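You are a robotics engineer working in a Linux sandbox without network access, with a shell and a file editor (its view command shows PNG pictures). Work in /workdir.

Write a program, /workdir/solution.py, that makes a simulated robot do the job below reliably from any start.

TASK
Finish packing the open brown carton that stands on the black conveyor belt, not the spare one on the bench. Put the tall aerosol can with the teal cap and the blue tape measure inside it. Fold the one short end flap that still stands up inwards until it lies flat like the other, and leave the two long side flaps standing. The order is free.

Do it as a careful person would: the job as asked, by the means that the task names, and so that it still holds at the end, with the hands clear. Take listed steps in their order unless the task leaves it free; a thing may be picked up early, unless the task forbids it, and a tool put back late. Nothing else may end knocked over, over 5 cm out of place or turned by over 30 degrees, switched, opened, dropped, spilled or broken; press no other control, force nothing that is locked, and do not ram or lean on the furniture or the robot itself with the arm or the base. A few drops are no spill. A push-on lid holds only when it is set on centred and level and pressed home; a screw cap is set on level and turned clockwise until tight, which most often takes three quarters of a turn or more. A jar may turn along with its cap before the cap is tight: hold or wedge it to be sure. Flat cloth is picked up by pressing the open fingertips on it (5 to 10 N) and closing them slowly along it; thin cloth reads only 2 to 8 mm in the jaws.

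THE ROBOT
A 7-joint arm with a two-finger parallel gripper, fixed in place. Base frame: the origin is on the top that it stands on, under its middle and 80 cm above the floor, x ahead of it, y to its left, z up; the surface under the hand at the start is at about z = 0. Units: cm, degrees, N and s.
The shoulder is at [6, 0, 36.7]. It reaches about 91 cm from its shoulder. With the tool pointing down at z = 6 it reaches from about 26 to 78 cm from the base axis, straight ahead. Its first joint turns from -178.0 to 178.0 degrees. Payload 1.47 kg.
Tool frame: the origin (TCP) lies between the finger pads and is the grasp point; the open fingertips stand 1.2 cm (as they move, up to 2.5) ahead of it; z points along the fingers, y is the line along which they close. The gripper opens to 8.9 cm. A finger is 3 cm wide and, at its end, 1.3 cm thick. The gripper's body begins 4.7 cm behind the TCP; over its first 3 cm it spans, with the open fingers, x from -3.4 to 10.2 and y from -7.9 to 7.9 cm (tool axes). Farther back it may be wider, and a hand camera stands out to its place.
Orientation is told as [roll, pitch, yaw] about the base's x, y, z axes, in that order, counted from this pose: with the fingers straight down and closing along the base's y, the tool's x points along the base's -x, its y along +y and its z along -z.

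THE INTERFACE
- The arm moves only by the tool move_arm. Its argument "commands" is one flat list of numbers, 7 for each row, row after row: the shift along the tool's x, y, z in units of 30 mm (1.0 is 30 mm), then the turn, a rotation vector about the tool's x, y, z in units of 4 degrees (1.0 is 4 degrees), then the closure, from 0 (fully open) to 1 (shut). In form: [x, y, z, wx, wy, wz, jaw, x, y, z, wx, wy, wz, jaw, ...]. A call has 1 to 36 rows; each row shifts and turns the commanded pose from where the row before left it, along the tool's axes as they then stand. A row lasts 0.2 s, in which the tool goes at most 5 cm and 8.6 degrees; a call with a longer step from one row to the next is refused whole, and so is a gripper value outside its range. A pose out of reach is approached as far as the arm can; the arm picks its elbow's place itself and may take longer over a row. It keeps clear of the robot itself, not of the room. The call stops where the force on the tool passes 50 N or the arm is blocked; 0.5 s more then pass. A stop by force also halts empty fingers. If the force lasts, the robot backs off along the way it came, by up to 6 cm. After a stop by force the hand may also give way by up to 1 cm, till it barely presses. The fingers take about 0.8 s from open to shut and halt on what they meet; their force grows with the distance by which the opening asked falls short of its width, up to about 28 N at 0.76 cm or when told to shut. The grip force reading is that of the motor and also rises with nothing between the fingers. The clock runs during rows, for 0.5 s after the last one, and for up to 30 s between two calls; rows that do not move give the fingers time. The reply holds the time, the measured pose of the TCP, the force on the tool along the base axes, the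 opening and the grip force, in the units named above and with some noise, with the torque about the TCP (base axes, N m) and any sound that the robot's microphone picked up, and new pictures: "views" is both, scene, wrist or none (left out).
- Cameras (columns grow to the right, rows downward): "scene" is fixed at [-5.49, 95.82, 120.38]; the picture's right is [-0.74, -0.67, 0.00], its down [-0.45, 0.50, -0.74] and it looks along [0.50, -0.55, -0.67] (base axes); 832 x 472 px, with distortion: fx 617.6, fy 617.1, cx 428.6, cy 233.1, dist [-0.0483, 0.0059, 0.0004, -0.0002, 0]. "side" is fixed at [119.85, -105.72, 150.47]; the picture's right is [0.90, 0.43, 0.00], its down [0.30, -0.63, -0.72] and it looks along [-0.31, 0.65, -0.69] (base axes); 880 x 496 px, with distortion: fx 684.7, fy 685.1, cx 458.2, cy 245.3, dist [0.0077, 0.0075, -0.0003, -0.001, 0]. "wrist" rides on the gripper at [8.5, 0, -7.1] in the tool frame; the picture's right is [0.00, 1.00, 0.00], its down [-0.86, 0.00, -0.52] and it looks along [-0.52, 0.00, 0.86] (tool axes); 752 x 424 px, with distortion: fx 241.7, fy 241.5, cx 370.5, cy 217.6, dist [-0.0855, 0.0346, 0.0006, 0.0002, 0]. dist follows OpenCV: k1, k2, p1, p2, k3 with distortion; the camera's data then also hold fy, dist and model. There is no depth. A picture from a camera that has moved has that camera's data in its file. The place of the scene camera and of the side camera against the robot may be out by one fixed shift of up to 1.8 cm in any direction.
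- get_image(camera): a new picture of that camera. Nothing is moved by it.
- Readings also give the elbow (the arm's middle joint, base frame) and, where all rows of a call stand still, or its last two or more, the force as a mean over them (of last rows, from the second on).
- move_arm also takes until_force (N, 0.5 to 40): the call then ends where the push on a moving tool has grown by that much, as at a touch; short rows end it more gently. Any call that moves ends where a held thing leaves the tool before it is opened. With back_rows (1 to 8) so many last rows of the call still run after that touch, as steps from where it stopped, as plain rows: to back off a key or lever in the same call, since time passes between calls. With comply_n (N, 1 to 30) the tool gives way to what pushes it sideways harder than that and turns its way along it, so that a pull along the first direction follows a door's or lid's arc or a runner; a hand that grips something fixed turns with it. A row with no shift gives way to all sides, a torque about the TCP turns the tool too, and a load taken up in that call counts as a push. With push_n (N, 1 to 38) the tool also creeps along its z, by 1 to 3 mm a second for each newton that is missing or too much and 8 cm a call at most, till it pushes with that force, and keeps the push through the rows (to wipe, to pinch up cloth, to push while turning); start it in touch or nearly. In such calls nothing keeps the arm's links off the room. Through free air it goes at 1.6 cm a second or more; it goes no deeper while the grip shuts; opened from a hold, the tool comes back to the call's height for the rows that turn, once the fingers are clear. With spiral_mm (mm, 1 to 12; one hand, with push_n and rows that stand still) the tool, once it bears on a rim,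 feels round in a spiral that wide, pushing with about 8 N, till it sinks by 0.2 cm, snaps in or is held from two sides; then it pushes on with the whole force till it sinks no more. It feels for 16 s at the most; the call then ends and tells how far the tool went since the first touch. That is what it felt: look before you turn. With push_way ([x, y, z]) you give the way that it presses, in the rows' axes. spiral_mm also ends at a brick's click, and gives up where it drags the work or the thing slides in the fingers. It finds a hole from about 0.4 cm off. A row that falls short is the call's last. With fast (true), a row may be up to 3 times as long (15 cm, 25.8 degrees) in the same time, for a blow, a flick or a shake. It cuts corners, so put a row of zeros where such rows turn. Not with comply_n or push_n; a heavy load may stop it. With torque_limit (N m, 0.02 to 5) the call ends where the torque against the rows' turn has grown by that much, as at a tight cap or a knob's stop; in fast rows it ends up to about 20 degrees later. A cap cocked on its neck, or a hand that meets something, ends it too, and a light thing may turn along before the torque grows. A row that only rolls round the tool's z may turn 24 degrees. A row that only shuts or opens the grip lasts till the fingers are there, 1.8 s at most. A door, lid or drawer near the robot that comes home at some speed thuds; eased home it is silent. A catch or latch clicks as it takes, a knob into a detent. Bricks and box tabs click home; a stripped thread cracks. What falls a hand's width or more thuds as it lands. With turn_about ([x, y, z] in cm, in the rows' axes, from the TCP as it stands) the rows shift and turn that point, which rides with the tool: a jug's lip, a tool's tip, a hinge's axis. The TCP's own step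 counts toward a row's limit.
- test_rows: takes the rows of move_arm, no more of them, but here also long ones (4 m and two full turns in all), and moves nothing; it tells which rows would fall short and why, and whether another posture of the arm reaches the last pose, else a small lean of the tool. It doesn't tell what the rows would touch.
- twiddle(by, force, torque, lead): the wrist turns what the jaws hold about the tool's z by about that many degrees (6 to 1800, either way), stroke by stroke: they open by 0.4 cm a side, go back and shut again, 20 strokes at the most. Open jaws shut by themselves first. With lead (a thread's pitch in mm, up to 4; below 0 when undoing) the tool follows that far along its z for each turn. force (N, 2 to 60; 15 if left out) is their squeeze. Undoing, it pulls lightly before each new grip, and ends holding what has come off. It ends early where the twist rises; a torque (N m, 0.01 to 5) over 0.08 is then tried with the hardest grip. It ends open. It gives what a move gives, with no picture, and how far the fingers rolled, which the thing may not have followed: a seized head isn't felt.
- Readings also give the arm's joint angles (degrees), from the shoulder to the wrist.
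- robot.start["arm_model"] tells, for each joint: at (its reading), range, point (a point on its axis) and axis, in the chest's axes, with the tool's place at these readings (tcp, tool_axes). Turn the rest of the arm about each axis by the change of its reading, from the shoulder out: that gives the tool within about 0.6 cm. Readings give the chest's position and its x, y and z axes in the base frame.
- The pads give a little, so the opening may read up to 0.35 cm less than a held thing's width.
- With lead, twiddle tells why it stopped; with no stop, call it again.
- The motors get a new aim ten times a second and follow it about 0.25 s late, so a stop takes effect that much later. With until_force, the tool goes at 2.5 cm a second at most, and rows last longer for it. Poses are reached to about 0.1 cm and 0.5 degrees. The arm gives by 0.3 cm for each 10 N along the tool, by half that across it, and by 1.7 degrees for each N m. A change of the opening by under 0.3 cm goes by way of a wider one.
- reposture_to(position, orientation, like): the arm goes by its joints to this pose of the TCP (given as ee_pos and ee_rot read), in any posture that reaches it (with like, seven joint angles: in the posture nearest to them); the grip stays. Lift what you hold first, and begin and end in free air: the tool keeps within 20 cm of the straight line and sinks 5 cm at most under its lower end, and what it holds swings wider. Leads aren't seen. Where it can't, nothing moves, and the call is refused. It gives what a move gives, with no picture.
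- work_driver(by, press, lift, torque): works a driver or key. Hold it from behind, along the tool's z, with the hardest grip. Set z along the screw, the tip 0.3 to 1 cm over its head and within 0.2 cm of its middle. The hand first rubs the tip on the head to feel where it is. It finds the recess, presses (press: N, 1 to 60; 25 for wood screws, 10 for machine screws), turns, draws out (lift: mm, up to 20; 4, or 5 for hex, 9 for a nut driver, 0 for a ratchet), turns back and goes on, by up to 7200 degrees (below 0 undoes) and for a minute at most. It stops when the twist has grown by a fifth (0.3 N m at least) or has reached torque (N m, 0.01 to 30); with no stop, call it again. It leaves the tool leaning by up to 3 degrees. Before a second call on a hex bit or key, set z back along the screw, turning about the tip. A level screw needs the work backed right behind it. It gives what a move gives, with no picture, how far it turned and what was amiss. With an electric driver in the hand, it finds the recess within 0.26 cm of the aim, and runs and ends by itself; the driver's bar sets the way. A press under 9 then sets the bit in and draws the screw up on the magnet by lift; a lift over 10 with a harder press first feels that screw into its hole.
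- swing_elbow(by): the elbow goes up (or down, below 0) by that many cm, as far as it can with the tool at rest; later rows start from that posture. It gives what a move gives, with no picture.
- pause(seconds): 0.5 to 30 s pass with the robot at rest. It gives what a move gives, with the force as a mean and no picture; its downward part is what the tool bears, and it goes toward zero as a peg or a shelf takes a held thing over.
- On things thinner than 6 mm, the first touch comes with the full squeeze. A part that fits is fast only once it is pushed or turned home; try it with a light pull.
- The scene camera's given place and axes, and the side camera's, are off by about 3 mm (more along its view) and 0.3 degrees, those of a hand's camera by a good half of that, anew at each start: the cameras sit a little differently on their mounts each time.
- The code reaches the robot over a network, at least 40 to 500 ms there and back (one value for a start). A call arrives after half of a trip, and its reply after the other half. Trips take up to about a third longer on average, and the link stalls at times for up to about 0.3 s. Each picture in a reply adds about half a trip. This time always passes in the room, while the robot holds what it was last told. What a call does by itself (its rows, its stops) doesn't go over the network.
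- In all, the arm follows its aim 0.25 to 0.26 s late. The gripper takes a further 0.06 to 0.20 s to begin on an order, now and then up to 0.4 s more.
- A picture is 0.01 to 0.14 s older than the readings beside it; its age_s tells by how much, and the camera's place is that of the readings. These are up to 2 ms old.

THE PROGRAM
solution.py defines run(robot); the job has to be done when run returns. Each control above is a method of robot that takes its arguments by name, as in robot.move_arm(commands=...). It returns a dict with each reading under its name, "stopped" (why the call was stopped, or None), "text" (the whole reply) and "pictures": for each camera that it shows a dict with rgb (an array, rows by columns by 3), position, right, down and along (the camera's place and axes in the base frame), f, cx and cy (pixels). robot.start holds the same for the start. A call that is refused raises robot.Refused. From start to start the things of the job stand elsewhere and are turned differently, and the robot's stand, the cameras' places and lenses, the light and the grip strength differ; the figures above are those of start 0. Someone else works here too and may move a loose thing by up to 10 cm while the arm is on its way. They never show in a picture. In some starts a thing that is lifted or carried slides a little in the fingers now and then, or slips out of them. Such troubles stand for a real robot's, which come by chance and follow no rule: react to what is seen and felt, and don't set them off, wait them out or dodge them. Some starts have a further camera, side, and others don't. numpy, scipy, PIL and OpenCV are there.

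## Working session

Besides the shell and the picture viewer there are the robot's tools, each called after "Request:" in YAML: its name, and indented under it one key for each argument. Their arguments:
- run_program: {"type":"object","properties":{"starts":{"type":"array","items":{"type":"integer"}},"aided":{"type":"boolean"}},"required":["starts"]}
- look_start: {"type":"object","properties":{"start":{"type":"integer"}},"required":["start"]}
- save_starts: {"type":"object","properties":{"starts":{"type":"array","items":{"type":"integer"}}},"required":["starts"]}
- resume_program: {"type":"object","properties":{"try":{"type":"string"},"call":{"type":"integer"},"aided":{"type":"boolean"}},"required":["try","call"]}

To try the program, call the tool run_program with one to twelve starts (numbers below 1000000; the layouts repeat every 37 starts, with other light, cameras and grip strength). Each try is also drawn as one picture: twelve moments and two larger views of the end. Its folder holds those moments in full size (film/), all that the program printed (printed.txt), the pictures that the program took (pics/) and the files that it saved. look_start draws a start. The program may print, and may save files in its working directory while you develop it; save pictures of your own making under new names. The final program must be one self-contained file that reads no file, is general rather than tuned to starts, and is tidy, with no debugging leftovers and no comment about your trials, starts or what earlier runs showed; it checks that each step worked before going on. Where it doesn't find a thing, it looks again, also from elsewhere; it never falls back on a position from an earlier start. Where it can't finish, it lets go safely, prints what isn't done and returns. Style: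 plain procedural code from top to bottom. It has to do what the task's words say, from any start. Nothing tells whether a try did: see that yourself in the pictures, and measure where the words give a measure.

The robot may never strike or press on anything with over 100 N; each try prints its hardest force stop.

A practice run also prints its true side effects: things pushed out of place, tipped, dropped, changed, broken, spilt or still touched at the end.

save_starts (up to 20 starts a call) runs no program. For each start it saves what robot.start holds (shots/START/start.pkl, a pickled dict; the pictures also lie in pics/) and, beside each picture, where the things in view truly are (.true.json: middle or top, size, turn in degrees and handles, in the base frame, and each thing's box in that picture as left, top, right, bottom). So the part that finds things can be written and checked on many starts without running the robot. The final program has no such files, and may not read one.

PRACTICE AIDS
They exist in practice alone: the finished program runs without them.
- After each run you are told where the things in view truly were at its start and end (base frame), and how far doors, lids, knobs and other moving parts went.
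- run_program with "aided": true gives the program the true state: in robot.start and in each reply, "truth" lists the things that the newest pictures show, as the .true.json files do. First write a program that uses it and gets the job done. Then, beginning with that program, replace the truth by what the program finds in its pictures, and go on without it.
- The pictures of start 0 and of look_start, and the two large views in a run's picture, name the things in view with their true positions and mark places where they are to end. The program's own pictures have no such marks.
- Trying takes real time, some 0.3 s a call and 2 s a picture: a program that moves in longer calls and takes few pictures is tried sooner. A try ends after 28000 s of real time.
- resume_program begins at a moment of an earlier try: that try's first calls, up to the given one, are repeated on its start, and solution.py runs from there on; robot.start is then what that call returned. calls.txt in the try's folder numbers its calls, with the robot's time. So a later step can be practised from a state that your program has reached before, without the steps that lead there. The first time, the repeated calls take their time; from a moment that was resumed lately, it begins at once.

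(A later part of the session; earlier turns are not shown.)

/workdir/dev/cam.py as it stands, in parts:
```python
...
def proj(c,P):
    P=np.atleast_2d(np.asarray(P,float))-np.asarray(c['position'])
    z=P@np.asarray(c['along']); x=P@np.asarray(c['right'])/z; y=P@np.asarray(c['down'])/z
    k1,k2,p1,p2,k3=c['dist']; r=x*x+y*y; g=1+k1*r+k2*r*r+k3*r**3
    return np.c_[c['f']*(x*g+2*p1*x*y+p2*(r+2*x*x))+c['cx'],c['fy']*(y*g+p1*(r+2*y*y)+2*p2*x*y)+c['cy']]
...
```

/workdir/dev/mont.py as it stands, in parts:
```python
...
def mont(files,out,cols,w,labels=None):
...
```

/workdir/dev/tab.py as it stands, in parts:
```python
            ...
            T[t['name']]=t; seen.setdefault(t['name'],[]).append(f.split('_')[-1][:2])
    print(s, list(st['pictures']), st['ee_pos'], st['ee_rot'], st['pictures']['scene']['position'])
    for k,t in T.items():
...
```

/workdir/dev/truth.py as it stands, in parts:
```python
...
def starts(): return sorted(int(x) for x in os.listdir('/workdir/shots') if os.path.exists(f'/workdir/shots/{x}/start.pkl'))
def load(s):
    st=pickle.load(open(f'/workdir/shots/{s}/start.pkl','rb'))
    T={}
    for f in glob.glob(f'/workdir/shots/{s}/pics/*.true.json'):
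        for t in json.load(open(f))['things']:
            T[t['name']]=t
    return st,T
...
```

View /tmp/m1.png

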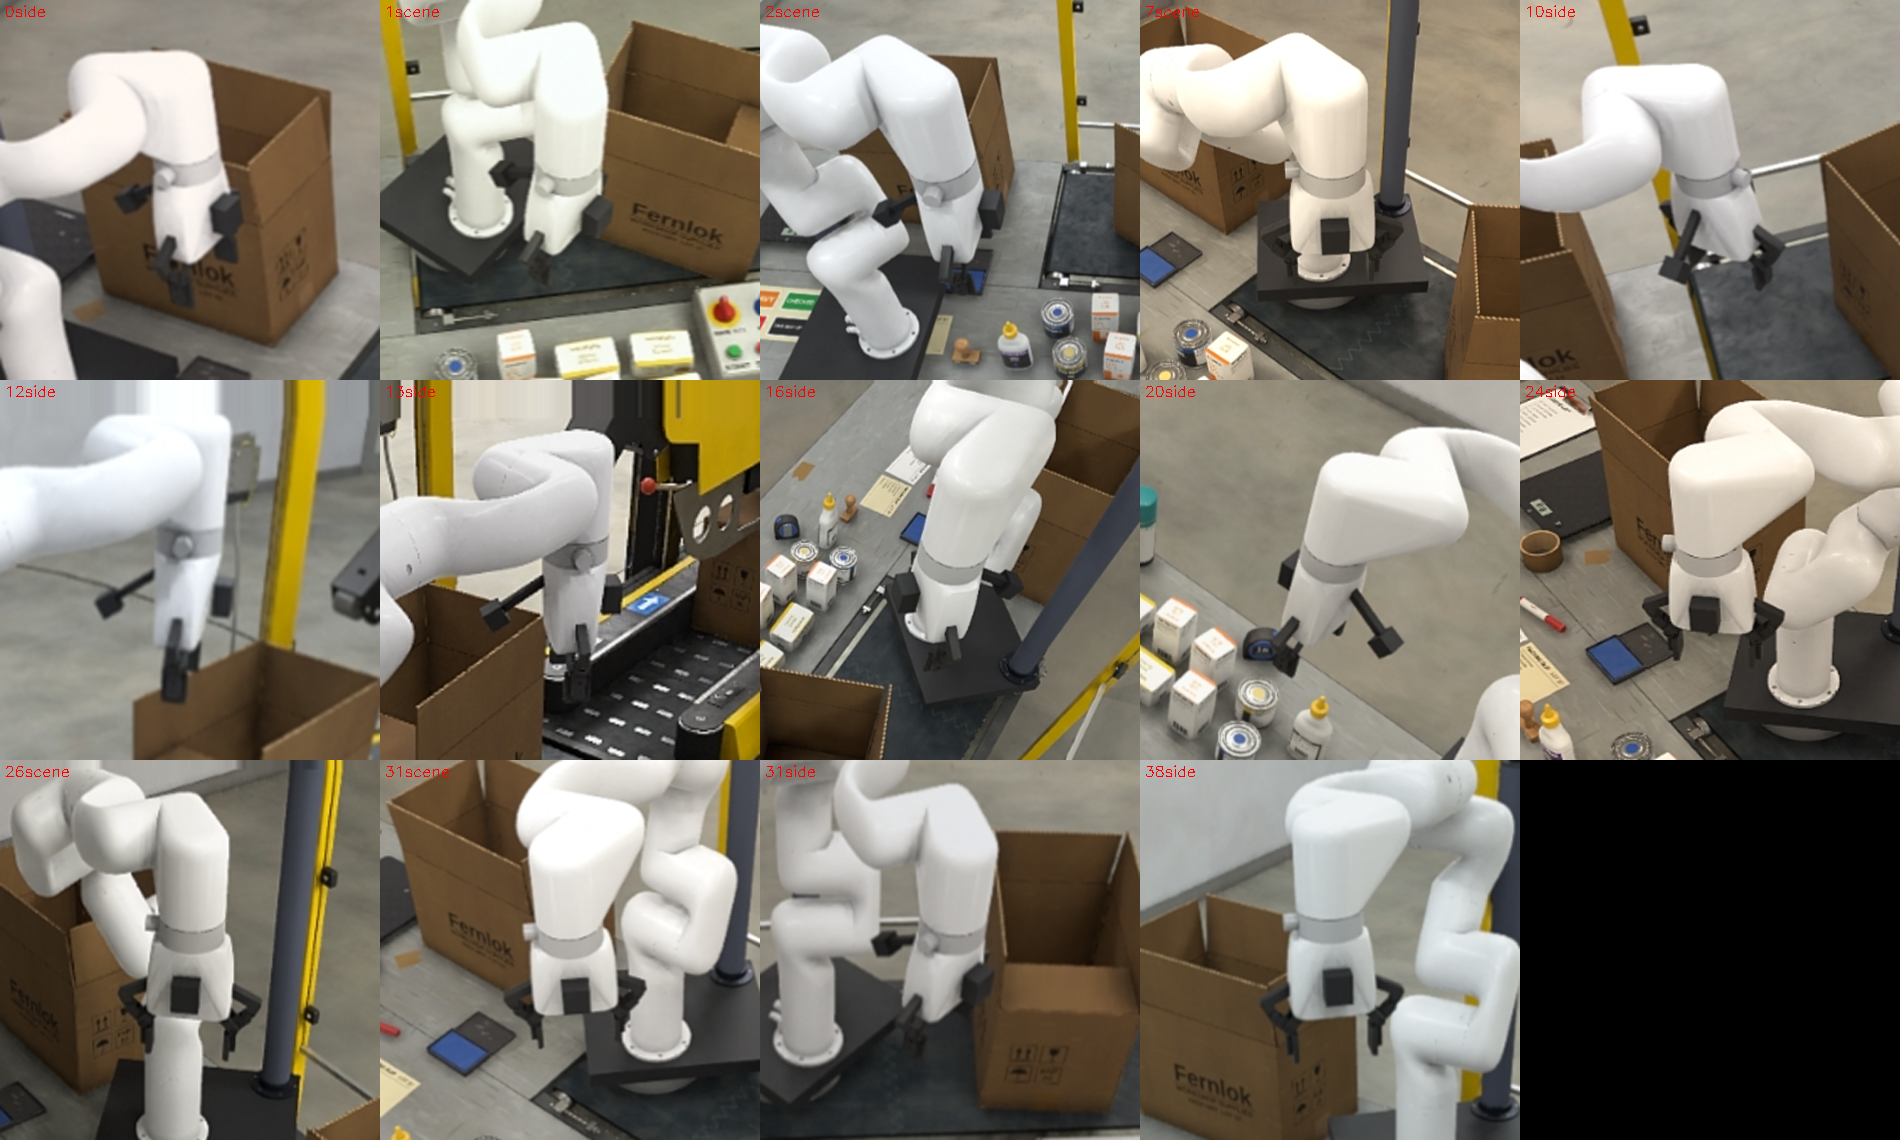

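```bash
cd /workdir; cat > dev/kin.py <<'E'
import numpy as np
from scipy.spatial.transform import Rotation as Rot
def rx(a): c,s=np.cos(a),np.sin(a); return np.array([[1,0,0],[0,c,-s],[0,s,c]])
def ry(a): c,s=np.cos(a),np.sin(a); return np.array([[c,0,s],[0,1,0],[-s,0,c]])
def rz(a): c,s=np.cos(a),np.sin(a); return np.array([[c,-s,0],[s,c,0],[0,0,1]])
J=[([6,0,36.7],0),([0,0,0],-90),([0,-29.3,0],90),([5.25,0,0],90),([7.75,-34.25,0],90),([0,0,0],90),([7.6,9.7,0],-90)]
def frames(q):
    R=np.eye(3);p=np.zeros(3);out=[]
    for (t,a),qi in zip(J,np.radians(q)):
        p=p+R@t; R=R@rx(np.radians(a))@rz(qi); out.append((R,p))
    R=R@rz(np.pi); out.append((R,p+15*R[:,2]))
    return out
E
cat > /tmp/a.py <<'E'
import sys; sys.path.insert(0,'/workdir/dev')
from truth import *; from kin import *
np.set_printoptions(precision=2,suppress=True)
for s in starts()[:12]:
    st,T=load(s); m=st['arm_model']; F=frames(m['at'])
    print(s,F[-1][1]-np.array(m['tcp'])-[0,0,36.7],F[-1][1]-st['ee_pos'],F[-1][0].round(3).ravel(),m['at'],np.round(F[3][1]-st['elbow'],2))
print(m['range'])
E
python3 /tmp/a.py
```

```text
0 [  4.   -10.22  12.71] [  4.02 -10.23  12.71] [ 0.94 -0.24  0.26 -0.32 -0.9   0.31  0.16 -0.37 -0.92] [88.01, -53.98, -44.85, 104.54, -38.66, 114.02, -140.35] [ 0.07  0.01 -0.07]
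1 [-2.21  1.51 -6.87] [-2.22  1.52 -6.87] [ 0.99 -0.01 -0.14  0.01 -0.99  0.1  -0.14 -0.1  -0.98] [-40.68, -3.8, 5.39, 84.97, 0.36, 98.81, 144.77] [-0.3   0.3  -0.07]
2 [ 0.68  2.03 22.68] [ 0.67  2.02 22.7 ] [ 0.88 -0.01  0.47  0.11 -0.96 -0.24  0.46  0.26 -0.85] [-38.57, -26.89, 11.75, 106.02, 5.37, 100.34, 152.9] [ 0.21 -0.36 -0.05]
3 [-0.18  0.1  -0.56] [-0.2   0.1  -0.56] [ 1.    0.01 -0.01  0.01 -1.   -0.01 -0.01  0.01 -1.  ] [92.51, -33.08, -42.13, 89.53, -23.74, 114.16, -134.87] [ 0.09 -0.03  0.25]
4 [ -2.52  -3.36 -10.34] [ -2.52  -3.37 -10.35] [ 0.99  0.02 -0.17 -0.02 -0.98 -0.21 -0.17  0.21 -0.96] [45.22, -4.02, 6.73, 82.15, 0.48, 101.85, -127.95] [-0.13 -0.09 -0.04]
5 [1.16 0.38 4.89] [1.16 0.39 4.89] [ 0.99 -0.01  0.1  -0.01 -1.    0.07  0.1  -0.07 -0.99] [56.01, -12.3, -20.47, 93.44, -4.31, 98.08, -144.63] [-0.04  0.08 -0.18]
6 [0.86 0.82 7.11] [0.85 0.82 7.12] [ 0.99  0.01  0.13 -0.01 -0.99  0.12  0.13 -0.12 -0.98] [39.6, -16.58, 1.6, 95.07, 0.48, 101.51, -138.72] [0.09 0.12 0.05]
7 [ 3.65 -5.56  6.22] [ 3.64 -5.56  6.22] [ 0.98 -0.18  0.1  -0.19 -0.96  0.18  0.07 -0.19 -0.98] [103.85, -55.33, -54.64, 97.93, -46.86, 113.1, -137.54] [ 0.18 -0.06  0.05]
8 [ -3.24 -16.12  44.79] [ -3.24 -16.14  44.81] [ 0.69  0.12  0.72 -0.48 -0.66  0.57  0.55 -0.74 -0.4 ] [58.8, -41.85, -16.89, 124.04, -11.25, 96.43, -135.21] [-0.13 -0.13  0.01]
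9 [1.06 1.47 8.68] [1.06 1.48 8.69] [ 0.99  0.01  0.14 -0.01 -0.99  0.15  0.14 -0.15 -0.98] [43.4, -12.83, 5.38, 95.97, 1.17, 96.8, -131.22] [-0.04  0.12  0.19]
10 [ 7.22  9.49 17.99] [ 7.23  9.49 17.99] [ 0.93  0.23  0.29  0.33 -0.86 -0.37  0.17  0.44 -0.88] [-97.82, -45.23, 46.99, 106.61, 32.55, 105.23, 128.81] [-0.02 -0.16  0.01]
11 [ 0.19 -0.32  1.86] [ 0.16 -0.31  1.89] [ 1.    0.    0.02  0.   -1.   -0.04  0.02  0.04 -1.  ] [-63.89, -15.82, 2.03, 91.38, 0.57, 104.42, 118.19] [ 0.02  0.01 -0.09]
[[-175.0, 175.0], [-116.0, 118.0], [-175.0, 175.0], [-3.0, 181.0], [-175.0, 175.0], [-95.0, 178.0], [-175.0, 175.0]]
```

View /workdir/runs/003_start3/pics/000_side.png

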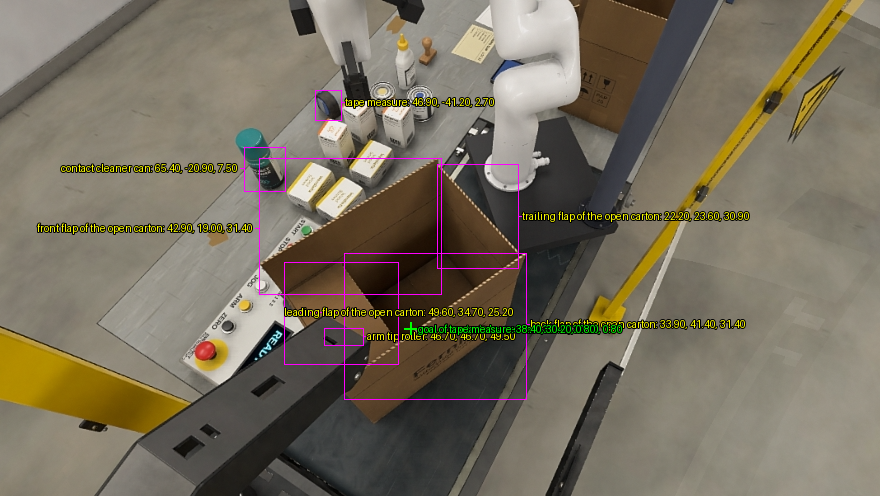

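```bash
cd /workdir; cat > /tmp/a.py <<'E'
import sys; sys.path.insert(0,'/workdir/dev')
from truth import *; from kin import *
from scipy.optimize import least_squares
np.set_printoptions(precision=2,suppress=True,linewidth=200)
for s in starts()[:12]:
    st,T=load(s); m=st['arm_model']; q=np.array(m['at']); q[3]=180-q[3]; F=frames(q)
    def res(dq):
        F=frames(q+dq)
        return np.r_[np.concatenate([(F[i][0][:,2]*(-1 if i==3 else 1)-m['axis'][i])*50 for i in range(7)]),F[-1][1]-np.array(m['tcp'])-[0,0,36.7],(F[-2][0]-np.array(m['tool_axes']).T).ravel()*50]
    r=least_squares(res,np.zeros(7))
    print(s,F[-1][1]-st['ee_pos'],r.x,np.abs(r.fun).max().round(3),np.array(m['at'])-st['joint angles'])
E
python3 /tmp/a.py
```

```text
0 [ 0.02 -0.01 -0.03] [0.   0.01 0.01 0.01 0.01 0.   0.  ] 0.019 [ 0.01  0.02 -0.05  0.04  0.04  0.02 -0.05]
1 [-0.01  0.01 -0.02] [ 0.   -0.    0.    0.01 -0.    0.01 -0.  ] 0.013 [ 0.02  0.   -0.01 -0.03 -0.04  0.01 -0.03]
2 [-0.01 -0.   -0.01] [-0.    0.01 -0.    0.02 -0.    0.01  0.  ] 0.017 [ 0.03  0.01  0.05  0.02 -0.03  0.04  0.  ]
3 [-0.02 -0.01 -0.03] [ 0.    0.01  0.01  0.01  0.01  0.   -0.01] 0.02 [ 0.01  0.02 -0.03  0.03 -0.04 -0.04  0.03]
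4 [ 0.01 -0.01 -0.03] [ 0.01 -0.   -0.    0.01  0.    0.01 -0.  ] 0.014 [ 0.02 -0.02  0.03 -0.05 -0.02  0.05  0.05]
5 [ 0.    0.01 -0.03] [-0.   -0.    0.01  0.01  0.    0.01  0.  ] 0.02 [ 0.01  0.    0.03  0.04 -0.01 -0.02 -0.03]
6 [-0.01 -0.   -0.02] [-0.    0.    0.01  0.01 -0.01  0.01  0.01] 0.02 [ 0.    0.02  0.   -0.03 -0.02  0.01 -0.02]
7 [-0.01 -0.01 -0.03] [ 0.01  0.01  0.01  0.01  0.01  0.01 -0.01] 0.015 [-0.05 -0.03 -0.04  0.03  0.04  0.   -0.04]
8 [ 0.   -0.02 -0.  ] [ 0.    0.01 -0.    0.01  0.    0.01 -0.  ] 0.017 [ 0.   -0.05  0.01  0.04 -0.05  0.03 -0.01]
9 [ 0.01  0.01 -0.01] [-0.   -0.    0.    0.01  0.    0.   -0.01] 0.012 [ 0.   -0.03 -0.02 -0.03 -0.03  0.   -0.02]
10 [ 0.01 -0.   -0.02] [ 0.    0.   -0.    0.01 -0.    0.01 -0.01] 0.013 [-0.02 -0.03 -0.01  0.01  0.05  0.03  0.01]
11 [-0.03  0.01  0.01] [-0.    0.01  0.    0.01  0.    0.01 -0.  ] 0.018 [ 0.01 -0.02  0.03 -0.02 -0.03  0.02 -0.01]
```

```bash
cd /workdir; cat > dev/kin.py <<'E'
import numpy as np
from scipy.spatial.transform import Rotation as Rot
def rx(a): c,s=np.cos(a),np.sin(a); return np.array([[1,0,0],[0,c,-s],[0,s,c]])
def ry(a): c,s=np.cos(a),np.sin(a); return np.array([[c,0,s],[0,1,0],[-s,0,c]])
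def rz(a): c,s=np.cos(a),np.sin(a); return np.array([[c,-s,0],[s,c,0],[0,0,1]])
D=np.radians
DOWN=np.diag([-1.,1,-1])
J=[([6,0,36.7],0),([0,0,0],-90),([0,-29.3,0],90),([5.25,0,0],90),([7.75,-34.25,0],90),([0,0,0],90),([7.6,9.7,0],-90)]
LO=np.array([-175,-116,-175,-3,-175,-95,-175.]);HI=np.array([175,118,175,181,175,178,175.])
def fk(q):
    q=np.array(q,float).reshape(-1,7); q[:,3]=180-q[:,3]; q=np.radians(q); n=len(q)
    R=np.tile(np.eye(3),(n,1,1));p=np.zeros((n,3));Rs=[];ps=[]
    for i,(t,a) in enumerate(J):
        p=p+R@np.array(t,float); Z=np.zeros((n,3,3)); c,s=np.cos(q[:,i]),np.sin(q[:,i])
        Z[:,0,0]=c;Z[:,1,1]=c;Z[:,0,1]=-s;Z[:,1,0]=s;Z[:,2,2]=1
        R=R@rx(D(a))@Z; Rs.append(R);ps.append(p)
    Rs.append(R);ps.append(p+15*R[:,:,2])
    return np.stack(Rs,1),np.stack(ps,1)
def jac(Rs,ps):
    ax=Rs[:,:7,:,2].copy(); ax[:,3]*=-1
    return np.concatenate([np.cross(ax,ps[:,7:]-ps[:,:7]),ax*30],2).transpose(0,2,1)
def ik(p,R,q,it=40):
    q=np.array(q,float).reshape(-1,7)
    for _ in range(it):
        Rs,ps=fk(q); e=np.c_[p-ps[:,7],30*Rot.from_matrix(R@Rs[:,7].transpose(0,2,1)).as_rotvec()]
        Jm=jac(Rs,ps); dq=np.degrees((Jm.transpose(0,2,1)@np.linalg.solve(Jm@Jm.transpose(0,2,1)+1.0*np.eye(6),e[...,None]))[...,0])
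        dq*=np.minimum(1,20/(np.abs(dq).max(1,keepdims=True)+1e-9)); q=np.clip(q+dq,LO+1,HI-1)
    return q,np.linalg.norm(e,axis=1)
def rot_of(r): return Rot.from_euler('xyz',r,degrees=True).as_matrix()@DOWN
def rpy_of(R): return Rot.from_matrix(R@DOWN).as_euler('xyz',degrees=True)
def tool(az,tilt,spin=0): return rz(D(az))@ry(D(-tilt))@rz(D(spin))@DOWN
E
cat > dev/ex.py <<'E'
import sys; sys.path.insert(0,'/workdir/dev')
from kin import *
import pickle,time
np.set_printoptions(precision=1,suppress=True,linewidth=200)
S={}
LOG=[]
def begin(robot): S['robot']=robot; S['r']=robot.start; S['jaw']=0. if robot.start['width']>8.5 else 1.; LOG.append(('start',robot.start))
def pose(): r=S['r']; return np.array(r['ee_pos']),rot_of(r['ee_rot'])
def keep(tag,r,show=True):
    if 'ee_pos' in r: S['r']=r
    LOG.append((tag,r))
    if show and 'ee_pos' in r: print(tag,'t',r['clock'],r['ee_pos'],r['ee_rot'],'F',r['wrist_force'],'w',r['width'],'q',r['joint angles'],r['stopped'] or '')
    return r
def rows(poses,jaw,step=3.,turn=6.):
    p,R=pose(); out=[]
    for p1,R1 in poses:
        rv=Rot.from_matrix(R.T@R1).as_rotvec(); n=max(1,int(np.ceil(max(np.linalg.norm(p1-p)/step,np.degrees(np.linalg.norm(rv))/turn))))
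        d=(p1-p)/n
        for i in range(n):
            out.append([*(R.T@d/3),*(np.degrees(rv)/n/4),jaw]); R=R@Rot.from_rotvec(rv/n).as_matrix()
        p=np.array(p1,float)
    return out
def go(p,R=None,jaw=None,step=3.,turn=6.,tag='go',views=None,show=True,**k):
    if jaw is not None: S['jaw']=jaw
    if R is None: R=pose()[1]
    return path([(np.array(p,float),R)],step,turn,tag,views,show,**k)
def path(poses,step=3.,turn=6.,tag='path',views=None,show=True,**k):
    rr=rows(poses,S['jaw'],step,turn)
    for i in range(0,len(rr),36):
        kk=dict(k)
        if views and i+36>=len(rr): kk['views']=views
        r=keep(tag,S['robot'].move_arm(commands=[float(x) for x in np.ravel(rr[i:i+36])],**kk),show)
        if r['stopped']: break
    return r
def grip(j,tag='grip',**k):
    S['jaw']=j; return keep(tag,S['robot'].move_arm(commands=[0,0,0,0,0,0,j]*2,**k))
def joints(q,tag='joints',show=True):
    Rs,ps=fk(q)
    return keep(tag,S['robot'].reposture_to(position=ps[0,7].tolist(),orientation=rpy_of(Rs[0,7]).tolist(),like=[float(x) for x in np.ravel(q)]),show)
def snap(c,tag='snap'):
    r=S['robot'].get_image(camera=c); LOG.append((tag,dict(r,state={k:v for k,v in S['r'].items() if k!='pictures'}))); return r
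def truth(r=None):
    t=(r or S['r']).get('truth'); return {x['name']:x for x in (t if isinstance(t,list) else [])}
def dump(): pickle.dump(LOG,open('log.pkl','wb'))
E
cat > solution.py <<'E'
import sys,os; sys.path.insert(0,'/workdir/dev')
from ex import *
def run(robot):
    begin(robot); print(os.getcwd()); print(str(robot.start.get('truth'))[:300])
    r=snap('wrist'); print(r.keys()); print(r['text'][:300])
    t=time.time()
    r=go([40,0,55],tool(0,0)); print(r['text'])
    r=go([40,-20,55],tool(-30,0))
    r=go([40,-20,55],tool(-30,0))
    for q in ([-30,-20,0,90,0,110,0],[-30,-20,20,90,10,110,60],[-30,-20,0,90,0,110,-90],[-10,-30,0,90,0,90,0]):
        try: r=joints(q)
        except robot.Refused as e: print('refused',e)
    print(r['text'])
    r=keep('swing',robot.swing_elbow(by=-5)); print(r['text'])
    p,R=pose()
    go(p+[0,0,-5],R);go(p,R);go(p+[5,0,0],R);go(p,R)
    print(robot.test_rows(commands=[0,0,30,0,0,0,0])['text'])
    print(time.time()-t)
    dump()
E
```

```text
(no output)
```

Request:
run_program:
  starts: [3]
  aided: true

```text
start 3: the program ran to its end; ended at 23 s after 14 calls; force stops 0; side effects: none; picture: runs/004_start3/film.png
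truly, at the start (base frame, cm): contact cleaner can middle [65.4, -20.9, 7.5], turned 158.0 degrees; open carton top [38.4, 30.2, 0.8], turned 22.0 degrees; tape measure middle [46.9, -41.2, 2.7], turned -60.0 degrees; trailing flap of the open carton middle [22.2, 23.6, 30.9], turned to 3.0 degrees (shut 90.0, open 0.0); front flap of the open carton middle [42.9, 19.0, 31.4], turned to -2.0 degrees (shut 90.0, open 0.0); arm tip roller middle [46.7, 46.7, 49.5], turned to -0.0 degrees (shut 0.0, open 360.0); back flap of the open carton middle [33.9, 41.4, 31.4], turned to -3.0 degrees (shut 90.0, open 0.0); leading flap of the open carton middle [49.6, 34.7, 25.2], turned to 89.9 degrees (shut 90.0, open 0.0)
truly, at the end (base frame, cm): contact cleaner can middle [65.4, -20.9, 7.5], turned 158.0 degrees; open carton top [38.4, 30.2, 0.8], turned 22.0 degrees; tape measure middle [46.9, -41.2, 2.7], turned -60.0 degrees; trailing flap of the open carton middle [22.2, 23.6, 30.9], turned to 3.0 degrees (shut 90.0, open 0.0)
truly, parts that move: trailing flap of the open carton turns from 90 (shut) to 0 (open) degrees: 3 at the start, 3 to 3 on the way, 3 at the end; front flap of the open carton turns from 90 (shut) to 0 (open) degrees: -2 at the start, -2 to -2 on the way, -2 at the end; arm tip roller turns from 0 (shut) to 360 (open) degrees: -0 at the start, -0 to -0 on the way, -0 at the end; back flap of the open carton turns from 90 (shut) to 0 (open) degrees: -3 at the start, -3 to -3 on the way, -3 at the end; leading flap of the open carton turns from 90 (shut) to 0 (open) degrees: 89.9 at the start, 89.9 to 89.9 on the way, 89.9 at the end
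 98.4, -33.1, 113.5, -143.0]
elbow: [8.5, -18.42, 59.79]
joints allow a turn about the tool's z of: [360.0, -70.0]
chest position: [-0.01, -0.01, 36.71]
chest axes: [[1.0, 0.0, 0.0], [0.0, 1.0, 0.0], [0.0, 0.0, 1.0]]
go t 3.8 [39.84, -20.25, 55.09] [0.0, -0.1, -30.0] F [0.0, -0.6, -0.1] w 8.85 q [73.7, -48.6, -52.9, 87.9, -43.0, 118.4, -141.4] 
go t 4.6 [40.06, -19.92, 55.0] [-0.2, -0.1, -29.9] F [0.0, 0.7, 0.1] w 8.85 q [73.9, -48.5, -53.0, 88.2, -42.9, 118.1, -141.1] 
joints t 8.2 [33.8, -16.08, 60.28] [0.1, 0.1, 149.9] F [0.2, 0.0, -0.3] w 8.85 q [-31.0, -20.0, 0.7, 90.1, 0.1, 109.8, -0.2] 
joints t 10.3 [39.18, 0.83, 59.37] [-0.3, -3.0, 112.0] F [0.1, -0.1, -0.6] w 8.85 q [-30.7, -20.1, 20.5, 90.0, 10.2, 110.0, 59.9] 
joints t 14.0 [33.75, -16.05, 60.31] [0.2, 0.2, -120.0] F [-0.1, 0.8, 0.9] w 8.85 q [-25.6, -20.3, -3.1, 90.4, -1.0, 109.7, -88.8] 
joints t 16.6 [40.12, -6.01, 70.91] [-0.1, 30.0, 169.8] F [0.2, 0.0, -0.3] w 8.85 q [-10.4, -30.0, 0.2, 90.1, 0.1, 89.9, 0.1] 
clock: 16.6
ee_pos: [40.12, -6.01, 70.91]
ee_rot: [-0.1, 30.0, 169.8]
wrist_force: [0.2, 0.0, -0.3]
moment: [0.0, -0.01, 0.01]
width: 8.85
finger_force: 0.0
joint angles: [-10.4, -30.0, 0.2, 90.1, 0.1, 89.9, 0.1]
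elbow: [-4.06, 1.89, 64.85]
chest position: [-0.01, -0.01, 36.71]
chest axes: [[1.0, 0.0, 0.0], [0.0, 1.0, 0.0], [0.0, 0.0, 1.0]]
swing t 18.8 [40.07, -6.06, 70.94] [-0.2, 30.1, 169.8] F [-0.1, -0.6, 0.7] w 8.85 q [82.9, -47.4, -25.8, 85.3, -53.9, 114.6, 38.9] 
clock: 18.8
ee_pos: [40.07, -6.06, 70.94]
ee_rot: [-0.2, 30.1, 169.8]
wrist_force: [-0.1, -0.6, 0.7]
moment: [0.04, -0.01, 0.01]
width: 8.85
finger_force: 0.0
joint angles: [82.9, -47.4, -25.8, 85.3, -53.9, 114.6, 38.9]
elbow: [5.65, -18.4, 59.87]
chest position: [-0.01, -0.01, 36.71]
chest axes: [[1.0, 0.0, 0.0], [0.0, 1.0, 0.0], [0.0, 0.0, 1.0]]
go t 19.9 [40.1, -6.04, 65.94] [0.0, 30.1, 169.9] F [0.6, -0.3, -0.1] w 8.85 q [81.1, -55.6, -25.5, 99.0, -54.6, 110.7, 43.3] 
go t 20.9 [40.12, -6.1, 70.95] [-0.1, 29.9, 169.9] F [-0.4, 0.6, 0.5] w 8.85 q [82.8, -47.2, -26.0, 85.1, -53.7, 114.5, 38.6] 
go t 22.0 [44.96, -6.29, 70.89] [-0.4, 30.1, 169.6] F [0.6, 0.6, 0.2] w 8.85 q [87.6, -43.7, -33.9, 80.5, -55.4, 110.5, 36.1] 
go t 23.1 [40.0, -5.82, 70.85] [0.0, 30.3, 170.0] F [-0.5, 0.4, 0.0] w 8.85 q [81.5, -47.2, -25.6, 86.2, -53.1, 113.6, 38.8] 
would fall short: row 1 (row 1: joint 2 at its end (1 is at the shoulder); short by 1.6 cm and 0.0 degrees; no clear posture reaches the last pose from here)
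13.090477466583252
```

```bash
cd /workdir; ls runs/004_start3 runs/004_start3/pics runs/004_start3/film; head -20 runs/004_start3/printed.txt; cat runs/004_start3/calls.txt | cut -c1-150
```

```text
runs/004_start3:
calls.txt
film
film.png
log.pkl
pics
printed.txt
solution.py

runs/004_start3/film:
00_0s.png
01_0s.png
02_8s.png
03_8s.png
04_8s.png
05_14s.png
06_14s.png
07_20s.png
08_20s.png
09_20s.png
10_23s.png
11_23s.png

runs/004_start3/pics:
000_scene.json
000_scene.png
000_side.json
000_side.png
000_wrist.json
000_wrist.png
001_wrist.json
001_wrist.png
/workdir/runs/004_start3
[{'name': 'contact cleaner can', 'centre': [65.4, -20.9, 7.5], 'size': [6.6, 6.6, 16.2], 'yaw': 158.0, 'tilt': 0, 'foot_top_z': [-0.6, 15.6]}, {'name': 'open carton', 'top': [38.4, 30.2, 0.8], 'size': [33.6, 21.6], 'yaw': 22.0}, {'name': 'tape measure', 'centre': [46.9, -41.2, 2.7], 'size': [7.2, 3.
dict_keys(['stopped', 'text', 'taken', 'truth', 'pictures'])
taken
go t 1.7 [40.08, 0.06, 54.92] [0.1, -0.1, 0.1] F [-0.1, 0.6, -0.2] w 8.85 q [86.3, -45.6, -44.5, 98.4, -33.1, 113.5, -143.0] 
clock: 1.7
ee_pos: [40.08, 0.06, 54.92]
ee_rot: [0.1, -0.1, 0.1]
wrist_force: [-0.1, 0.6, -0.2]
moment: [-0.03, 0.02, 0.02]
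width: 8.85
finger_force: 0.2
joint angles: [86.3, -45.6, -44.5, 98.4, -33.1, 113.5, -143.0]
elbow: [8.5, -18.42, 59.79]
joints allow a turn about the tool's z of: [360.0, -70.0]
chest position: [-0.01, -0.01, 36.71]
chest axes: [[1.0, 0.0, 0.0], [0.0, 1.0, 0.0], [0.0, 0.0, 1.0]]
go t 3.8 [39.84, -20.25, 55.09] [0.0, -0.1, -30.0] F [0.0, -0.6, -0.1] w 8.85 q [73.7, -48.6, -52.9, 87.9, -43.0, 118.4, -141.4] 
go t 4.6 [40.06, -19.92, 55.0] [-0.2, -0.1, -29.9] F [0.0, 0.7, 0.1] w 8.85 q [73.9, -48.5, -53.0, 88.2, -42.9, 118.1, -141.1] 
joints t 8.2 [33.8, -16.08, 60.28] [0.1, 0.1, 149.9] F [0.2, 0.0, -0.3] w 8.85 q [-31.0, -20.0, 0.7, 90.1, 0.1, 109.8, -0.2] 
1 0.1 s get_image
2 1.7 s move_arm
3 3.8 s move_arm
4 4.6 s move_arm
5 8.2 s reposture_to
6 10.3 s reposture_to
7 14.0 s reposture_to
8 16.6 s reposture_to
9 18.8 s swing_elbow
10 19.9 s move_arm
11 20.9 s move_arm
12 22.0 s move_arm
13 23.1 s move_arm
14 23.2 s test_rows
```

```bash
cd /workdir; cat > /tmp/a.py <<'E'
import sys; sys.path.insert(0,'/workdir/dev')
from truth import *; from cam import *; from mont import mont
def top(c,z,x0,x1,y0,y1,k):
    X,Y=np.meshgrid(np.arange(x0,x1,1/k),np.arange(y1,y0,-1/k)); P=np.c_[X.ravel(),Y.ravel(),np.full(X.size,z)]
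    uv=proj(c,P).reshape(*X.shape,2).astype('f4'); d=P-c['position']; ok=((d@c['along'])/np.linalg.norm(d,axis=1)>0.6).reshape(X.shape)
    return cv2.remap(c['rgb'][...,::-1].copy(),uv[...,0],uv[...,1],cv2.INTER_LINEAR)*ok[...,None].astype('u1')
ims=[]
for s in starts():
    if s%37 in (0,2,18,20,23,30):
        st,T=load(s)
        for n in('scene','side'): ims.append(top(st['pictures'][n],0,-70,170,-50,100,7))
A=np.array(ims).astype('f4'); A[A.sum(-1)==0]=np.nan
M=np.nan_to_num(np.nanmedian(A,0)).astype('u1')
for x in range(-70,170,10): cv2.line(M,((x+70)*7,0),((x+70)*7,12),(0,0,255)); cv2.putText(M,str(x),((x+70)*7-10,25),0,.45,(0,0,255))
for y in range(-50,100,10): cv2.line(M,(0,(100-y)*7),(12,(100-y)*7),(0,0,255)); cv2.putText(M,str(y),(14,(100-y)*7+4),0,.45,(0,0,255))
cv2.imwrite('/tmp/m1.png',M)
E
python3 /tmp/a.py 2>/dev/null
```

```text
(no output)
```

View /tmp/m1.png

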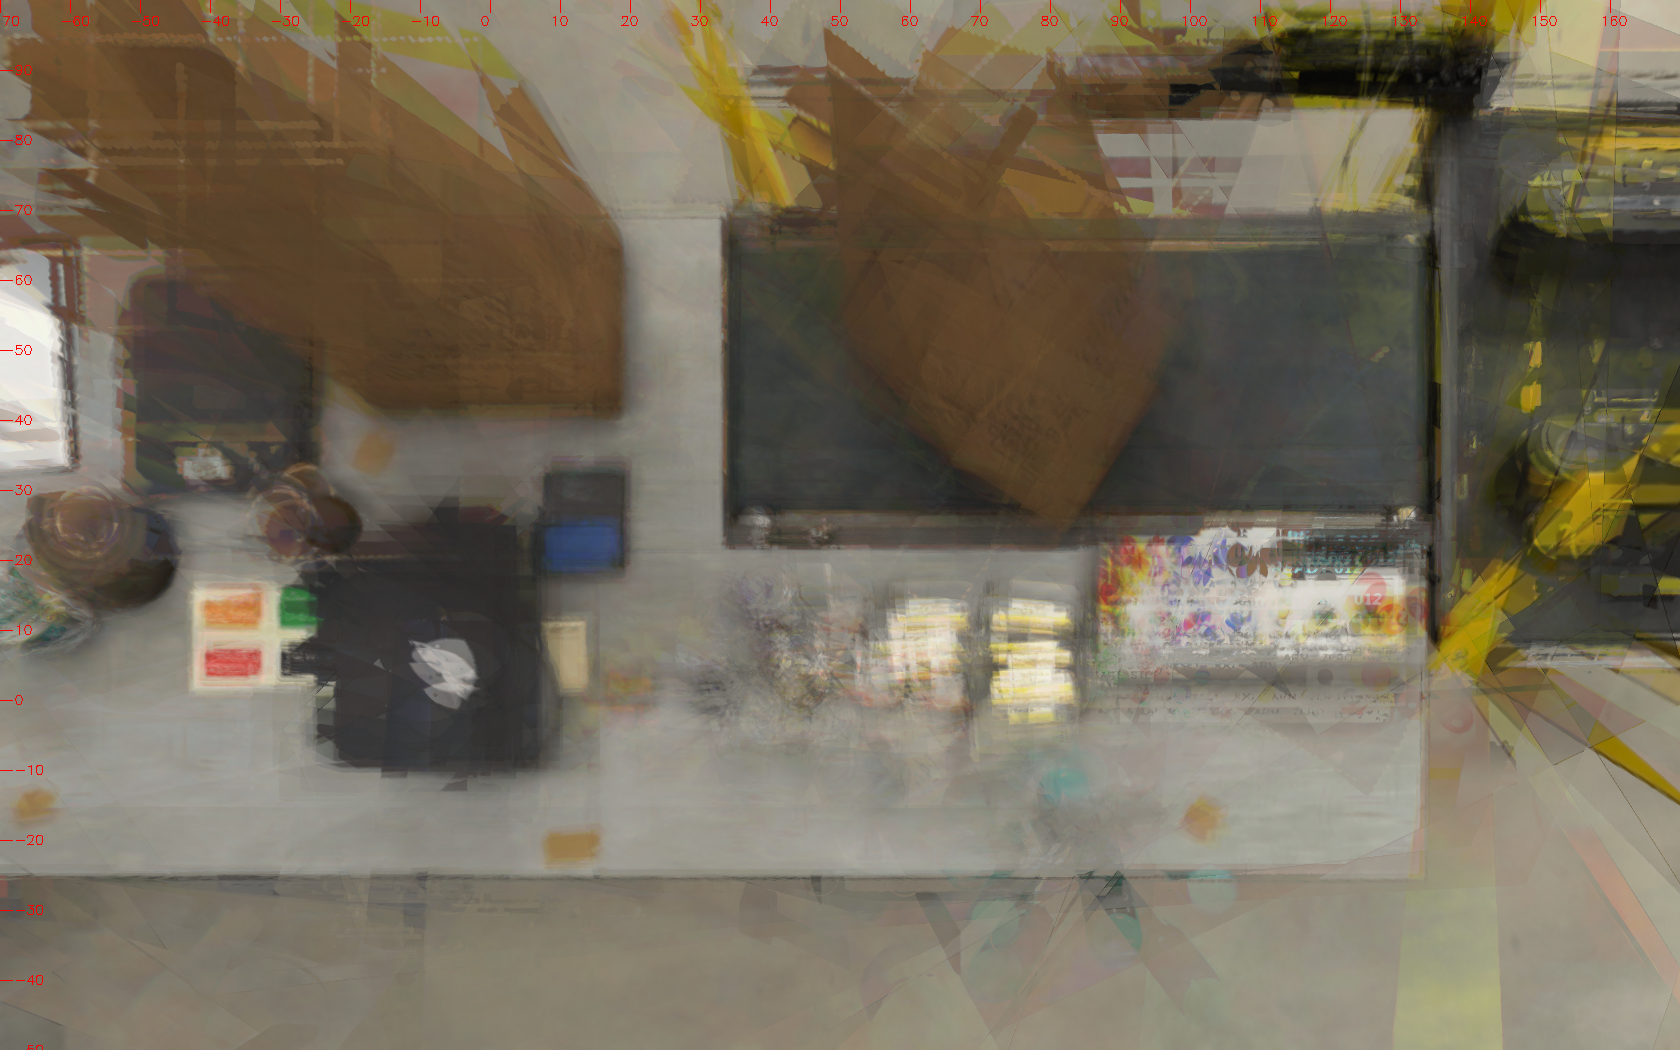

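```bash
cd /workdir; cat > solution.py <<'E'
import sys,os; sys.path.insert(0,'/workdir/dev')
from ex import *
def run(robot):
    begin(robot); rng=np.random.default_rng(1); n=0
    q=np.array(S['r']['joint angles'])
    go([42,-10,55],tool(-10,0))
    while n<50:
        q1=np.array([rng.uniform(-75,10),rng.uniform(-10,50),rng.uniform(-50,50),rng.uniform(40,120),rng.uniform(-150,150),rng.uniform(20,140),rng.uniform(-170,170)])
        Rs,ps=fk(q+np.linspace(0,1,12)[:,None]*(q1-q))
        if n and (ps[:,4:,2].min()<34 or ps[:,4:,1].max()>8 or np.hypot(ps[:,4:,0]-6,ps[:,4:,1]).min()<26): continue
        if ps[-1,4:,2].min()<34 or ps[-1,4:,2].max()>62 or ps[-1,4:,1].max()>5 or ps[-1,4:,1].min()<-45 or ps[-1,4:,0].max()>62 or np.hypot(ps[-1,4:,0]-6,ps[-1,4:,1]).min()<28: continue
        try: joints(q1,show=False)
        except robot.Refused as e: print('refused',str(e)[:100]); continue
        keep('pause',robot.pause(seconds=0.5),False)
        q=np.array(S['r']['joint angles']); n+=1
        snap('side'); snap('scene')
    dump()
E
```

```text
(no output)
```

Request:
run_program:
  starts: [0]

```text
start 0: the program ran to its end; ended at 256 s after 208 calls; force stops 0; side effects: none; picture: runs/005_start0/film.png
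truly, at the start (base frame, cm): contact cleaner can middle [85.4, -20.8, 8.1], turned -102.0 degrees; tape measure middle [73.2, -10.1, 3.3], turned 178.0 degrees; trailing flap of the open carton middle [72.6, 28.8, 31.5], turned to 3.0 degrees (shut 90.0, open 0.0)
truly, at the end (base frame, cm): contact cleaner can middle [85.4, -20.8, 8.1], turned -102.0 degrees; tape measure middle [73.2, -10.1, 3.3], turned 178.0 degrees; trailing flap of the open carton middle [72.6, 28.8, 31.5], turned to 3.0 degrees (shut 90.0, open 0.0)
truly, parts that move: trailing flap of the open carton turns from 90 (shut) to 0 (open) degrees: 3 at the start, 3 to 3 on the way, 3 at the end
go t 1.2 [42.05, -10.05, 55.03] [0.4, -0.1, -10.1] F [0.8, 0.6, -0.1] w 8.88 q [85.5, -50.3, -49.3, 91.6, -41.4, 118.6, -144.2] 
refused it found no way there; nothing moved
refused it found no way there; nothing moved
refused it found no way there; nothing moved
refused it found no way there; nothing moved
refused it found no way there; nothing moved
refused it found no way there; nothing moved
refused it found no way there; nothing moved
```

```bash
cd /workdir; cat > dev/carve.py <<'E'
import sys; sys.path.insert(0,'/workdir/dev')
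from kin import *; from cam import *; from mont import mont
import pickle
from scipy.optimize import minimize
L=pickle.load(open('runs/005_start0/log.pkl','rb'))
V={'side':[],'scene':[]}
for t,r in L:
    if t=='snap':
        for n,c in r['pictures'].items(): V[n].append((c,r['state']['joint angles']))
views=[]
for n in V:
    A=np.array([c['rgb'] for c,q in V[n]])
    lum=A.sum(-1); idx=np.argsort(lum,0)
    bg=np.median(A,0)
    for c,q in V[n]:
        im=c['rgb'].astype('f4'); g=np.median(im.sum(-1)/(bg.sum(-1)+1)); im/=g
        d=np.abs(im-bg).max(-1); white=(im.min(-1)>165)&(im[...,2]>im[...,0]-14)
        dark=(im.max(-1)<70)&(d>14)
        m=((d>18)&(im[...,2]>bg[...,2]+12))|white|dark|(bg.max(-1)<60)&(im.max(-1)<70)|((d>25)&(im[...,2]>im[...,0]-10))
        m=cv2.morphologyEx(m.astype('u1'),cv2.MORPH_CLOSE,np.ones((3,3)))
        views.append((n,c,fk(q),m))
mont([v[3][...,None].repeat(3,2)*255 for v in views[::17]],'/tmp/m2.png',3,500)
def occ(link,P,shift,names=('side','scene')):
    a=np.zeros(len(P));b=np.zeros(len(P))
    for n,c,(Rs,ps),m in views:
        if n not in names: continue
        uv=np.round(proj(c,P@Rs[0,link].T+ps[0,link]+shift[n])).astype(int)
        ok=(uv[:,0]>=0)&(uv[:,1]>=0)&(uv[:,0]<m.shape[1])&(uv[:,1]<m.shape[0])
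        a[ok]+=m[uv[ok,1],uv[ok,0]]; b+=ok
    return a/np.maximum(b,1)
def grid(lo,hi,s): return np.stack(np.meshgrid(*[np.arange(a,b,s) for a,b in zip(lo,hi)],indexing='ij'),-1)
G=grid([-6,-7,-6],[14,13,6],.8).reshape(-1,3); sh={}
for n in V:
    f=lambda s:-(occ(5,G,{n:s},(n,))**20).sum()
    r=minimize(f,np.zeros(3),method='Nelder-Mead',options=dict(initial_simplex=np.r_[np.zeros((1,3)),np.eye(3)],xatol=.05,fatol=1)); sh[n]=r.x; print(n,r.x,r.fun,f(np.zeros(3)))
out={};ims=[]
for link,lo,hi in((2,[-10,-14,-26],[14,14,10]),(3,[-10,-24,-14],[16,10,14]),(4,[-10,-12,-24],[10,16,10]),(5,[-8,-9,-9],[15,14,9]),(7,[-10,-11,-20],[14,11,4])):
    G=grid(lo,hi,.4); o=occ(link,G.reshape(-1,3),sh).reshape(G.shape[:3]); M=o>0.93; out[link]=G[M]
    for ax in range(3):
        o2=[i for i in range(3) if i!=ax]; im=np.full((400,400,3),255,'u1'); P=G[M]; ctr=np.round((np.array(lo)+hi)/10)*5
        for p in P[np.argsort(P[:,ax])]:
            u,v=((p-ctr)[o2]*10+200).astype(int); cv2.rectangle(im,(u-2,398-v),(u+2,402-v),(int(np.clip(128+(p[ax]-ctr[ax])*9,0,255)),120,60),-1)
        for k in range(-20,21,5):
            cv2.line(im,(200+10*k,0),(200+10*k,400),(180,180,180)); cv2.line(im,(0,200+10*k),(400,200+10*k),(180,180,180))
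            cv2.putText(im,str(int(k+ctr[o2[0]])),(200+10*k,395),0,.4,(0,0,0)); cv2.putText(im,str(int(k+ctr[o2[1]])),(0,200-10*k),0,.4,(0,0,0))
        cv2.putText(im,f'L{link} '+'xyz'[o2[0]]+'xyz'[o2[1]],(150,20),0,.6,(0,0,255)); ims.append(im)
pickle.dump(out,open('dev/carved.pkl','wb'))
cv2.imwrite('/tmp/m1.png',np.hstack([np.vstack(ims[i:i+3]) for i in range(0,15,3)]))
E
time python3 dev/carve.py
```

```text
side [-8.61334004  8.8561191  -7.07940528] -3619.6879627009193 -2925.859527685994
scene [  0.19753086 -25.38271605  18.08641975] -9375.0 -2565.6740625390466
real	1m12.241s
user	1m25.467s
sys	0m7.521s
```

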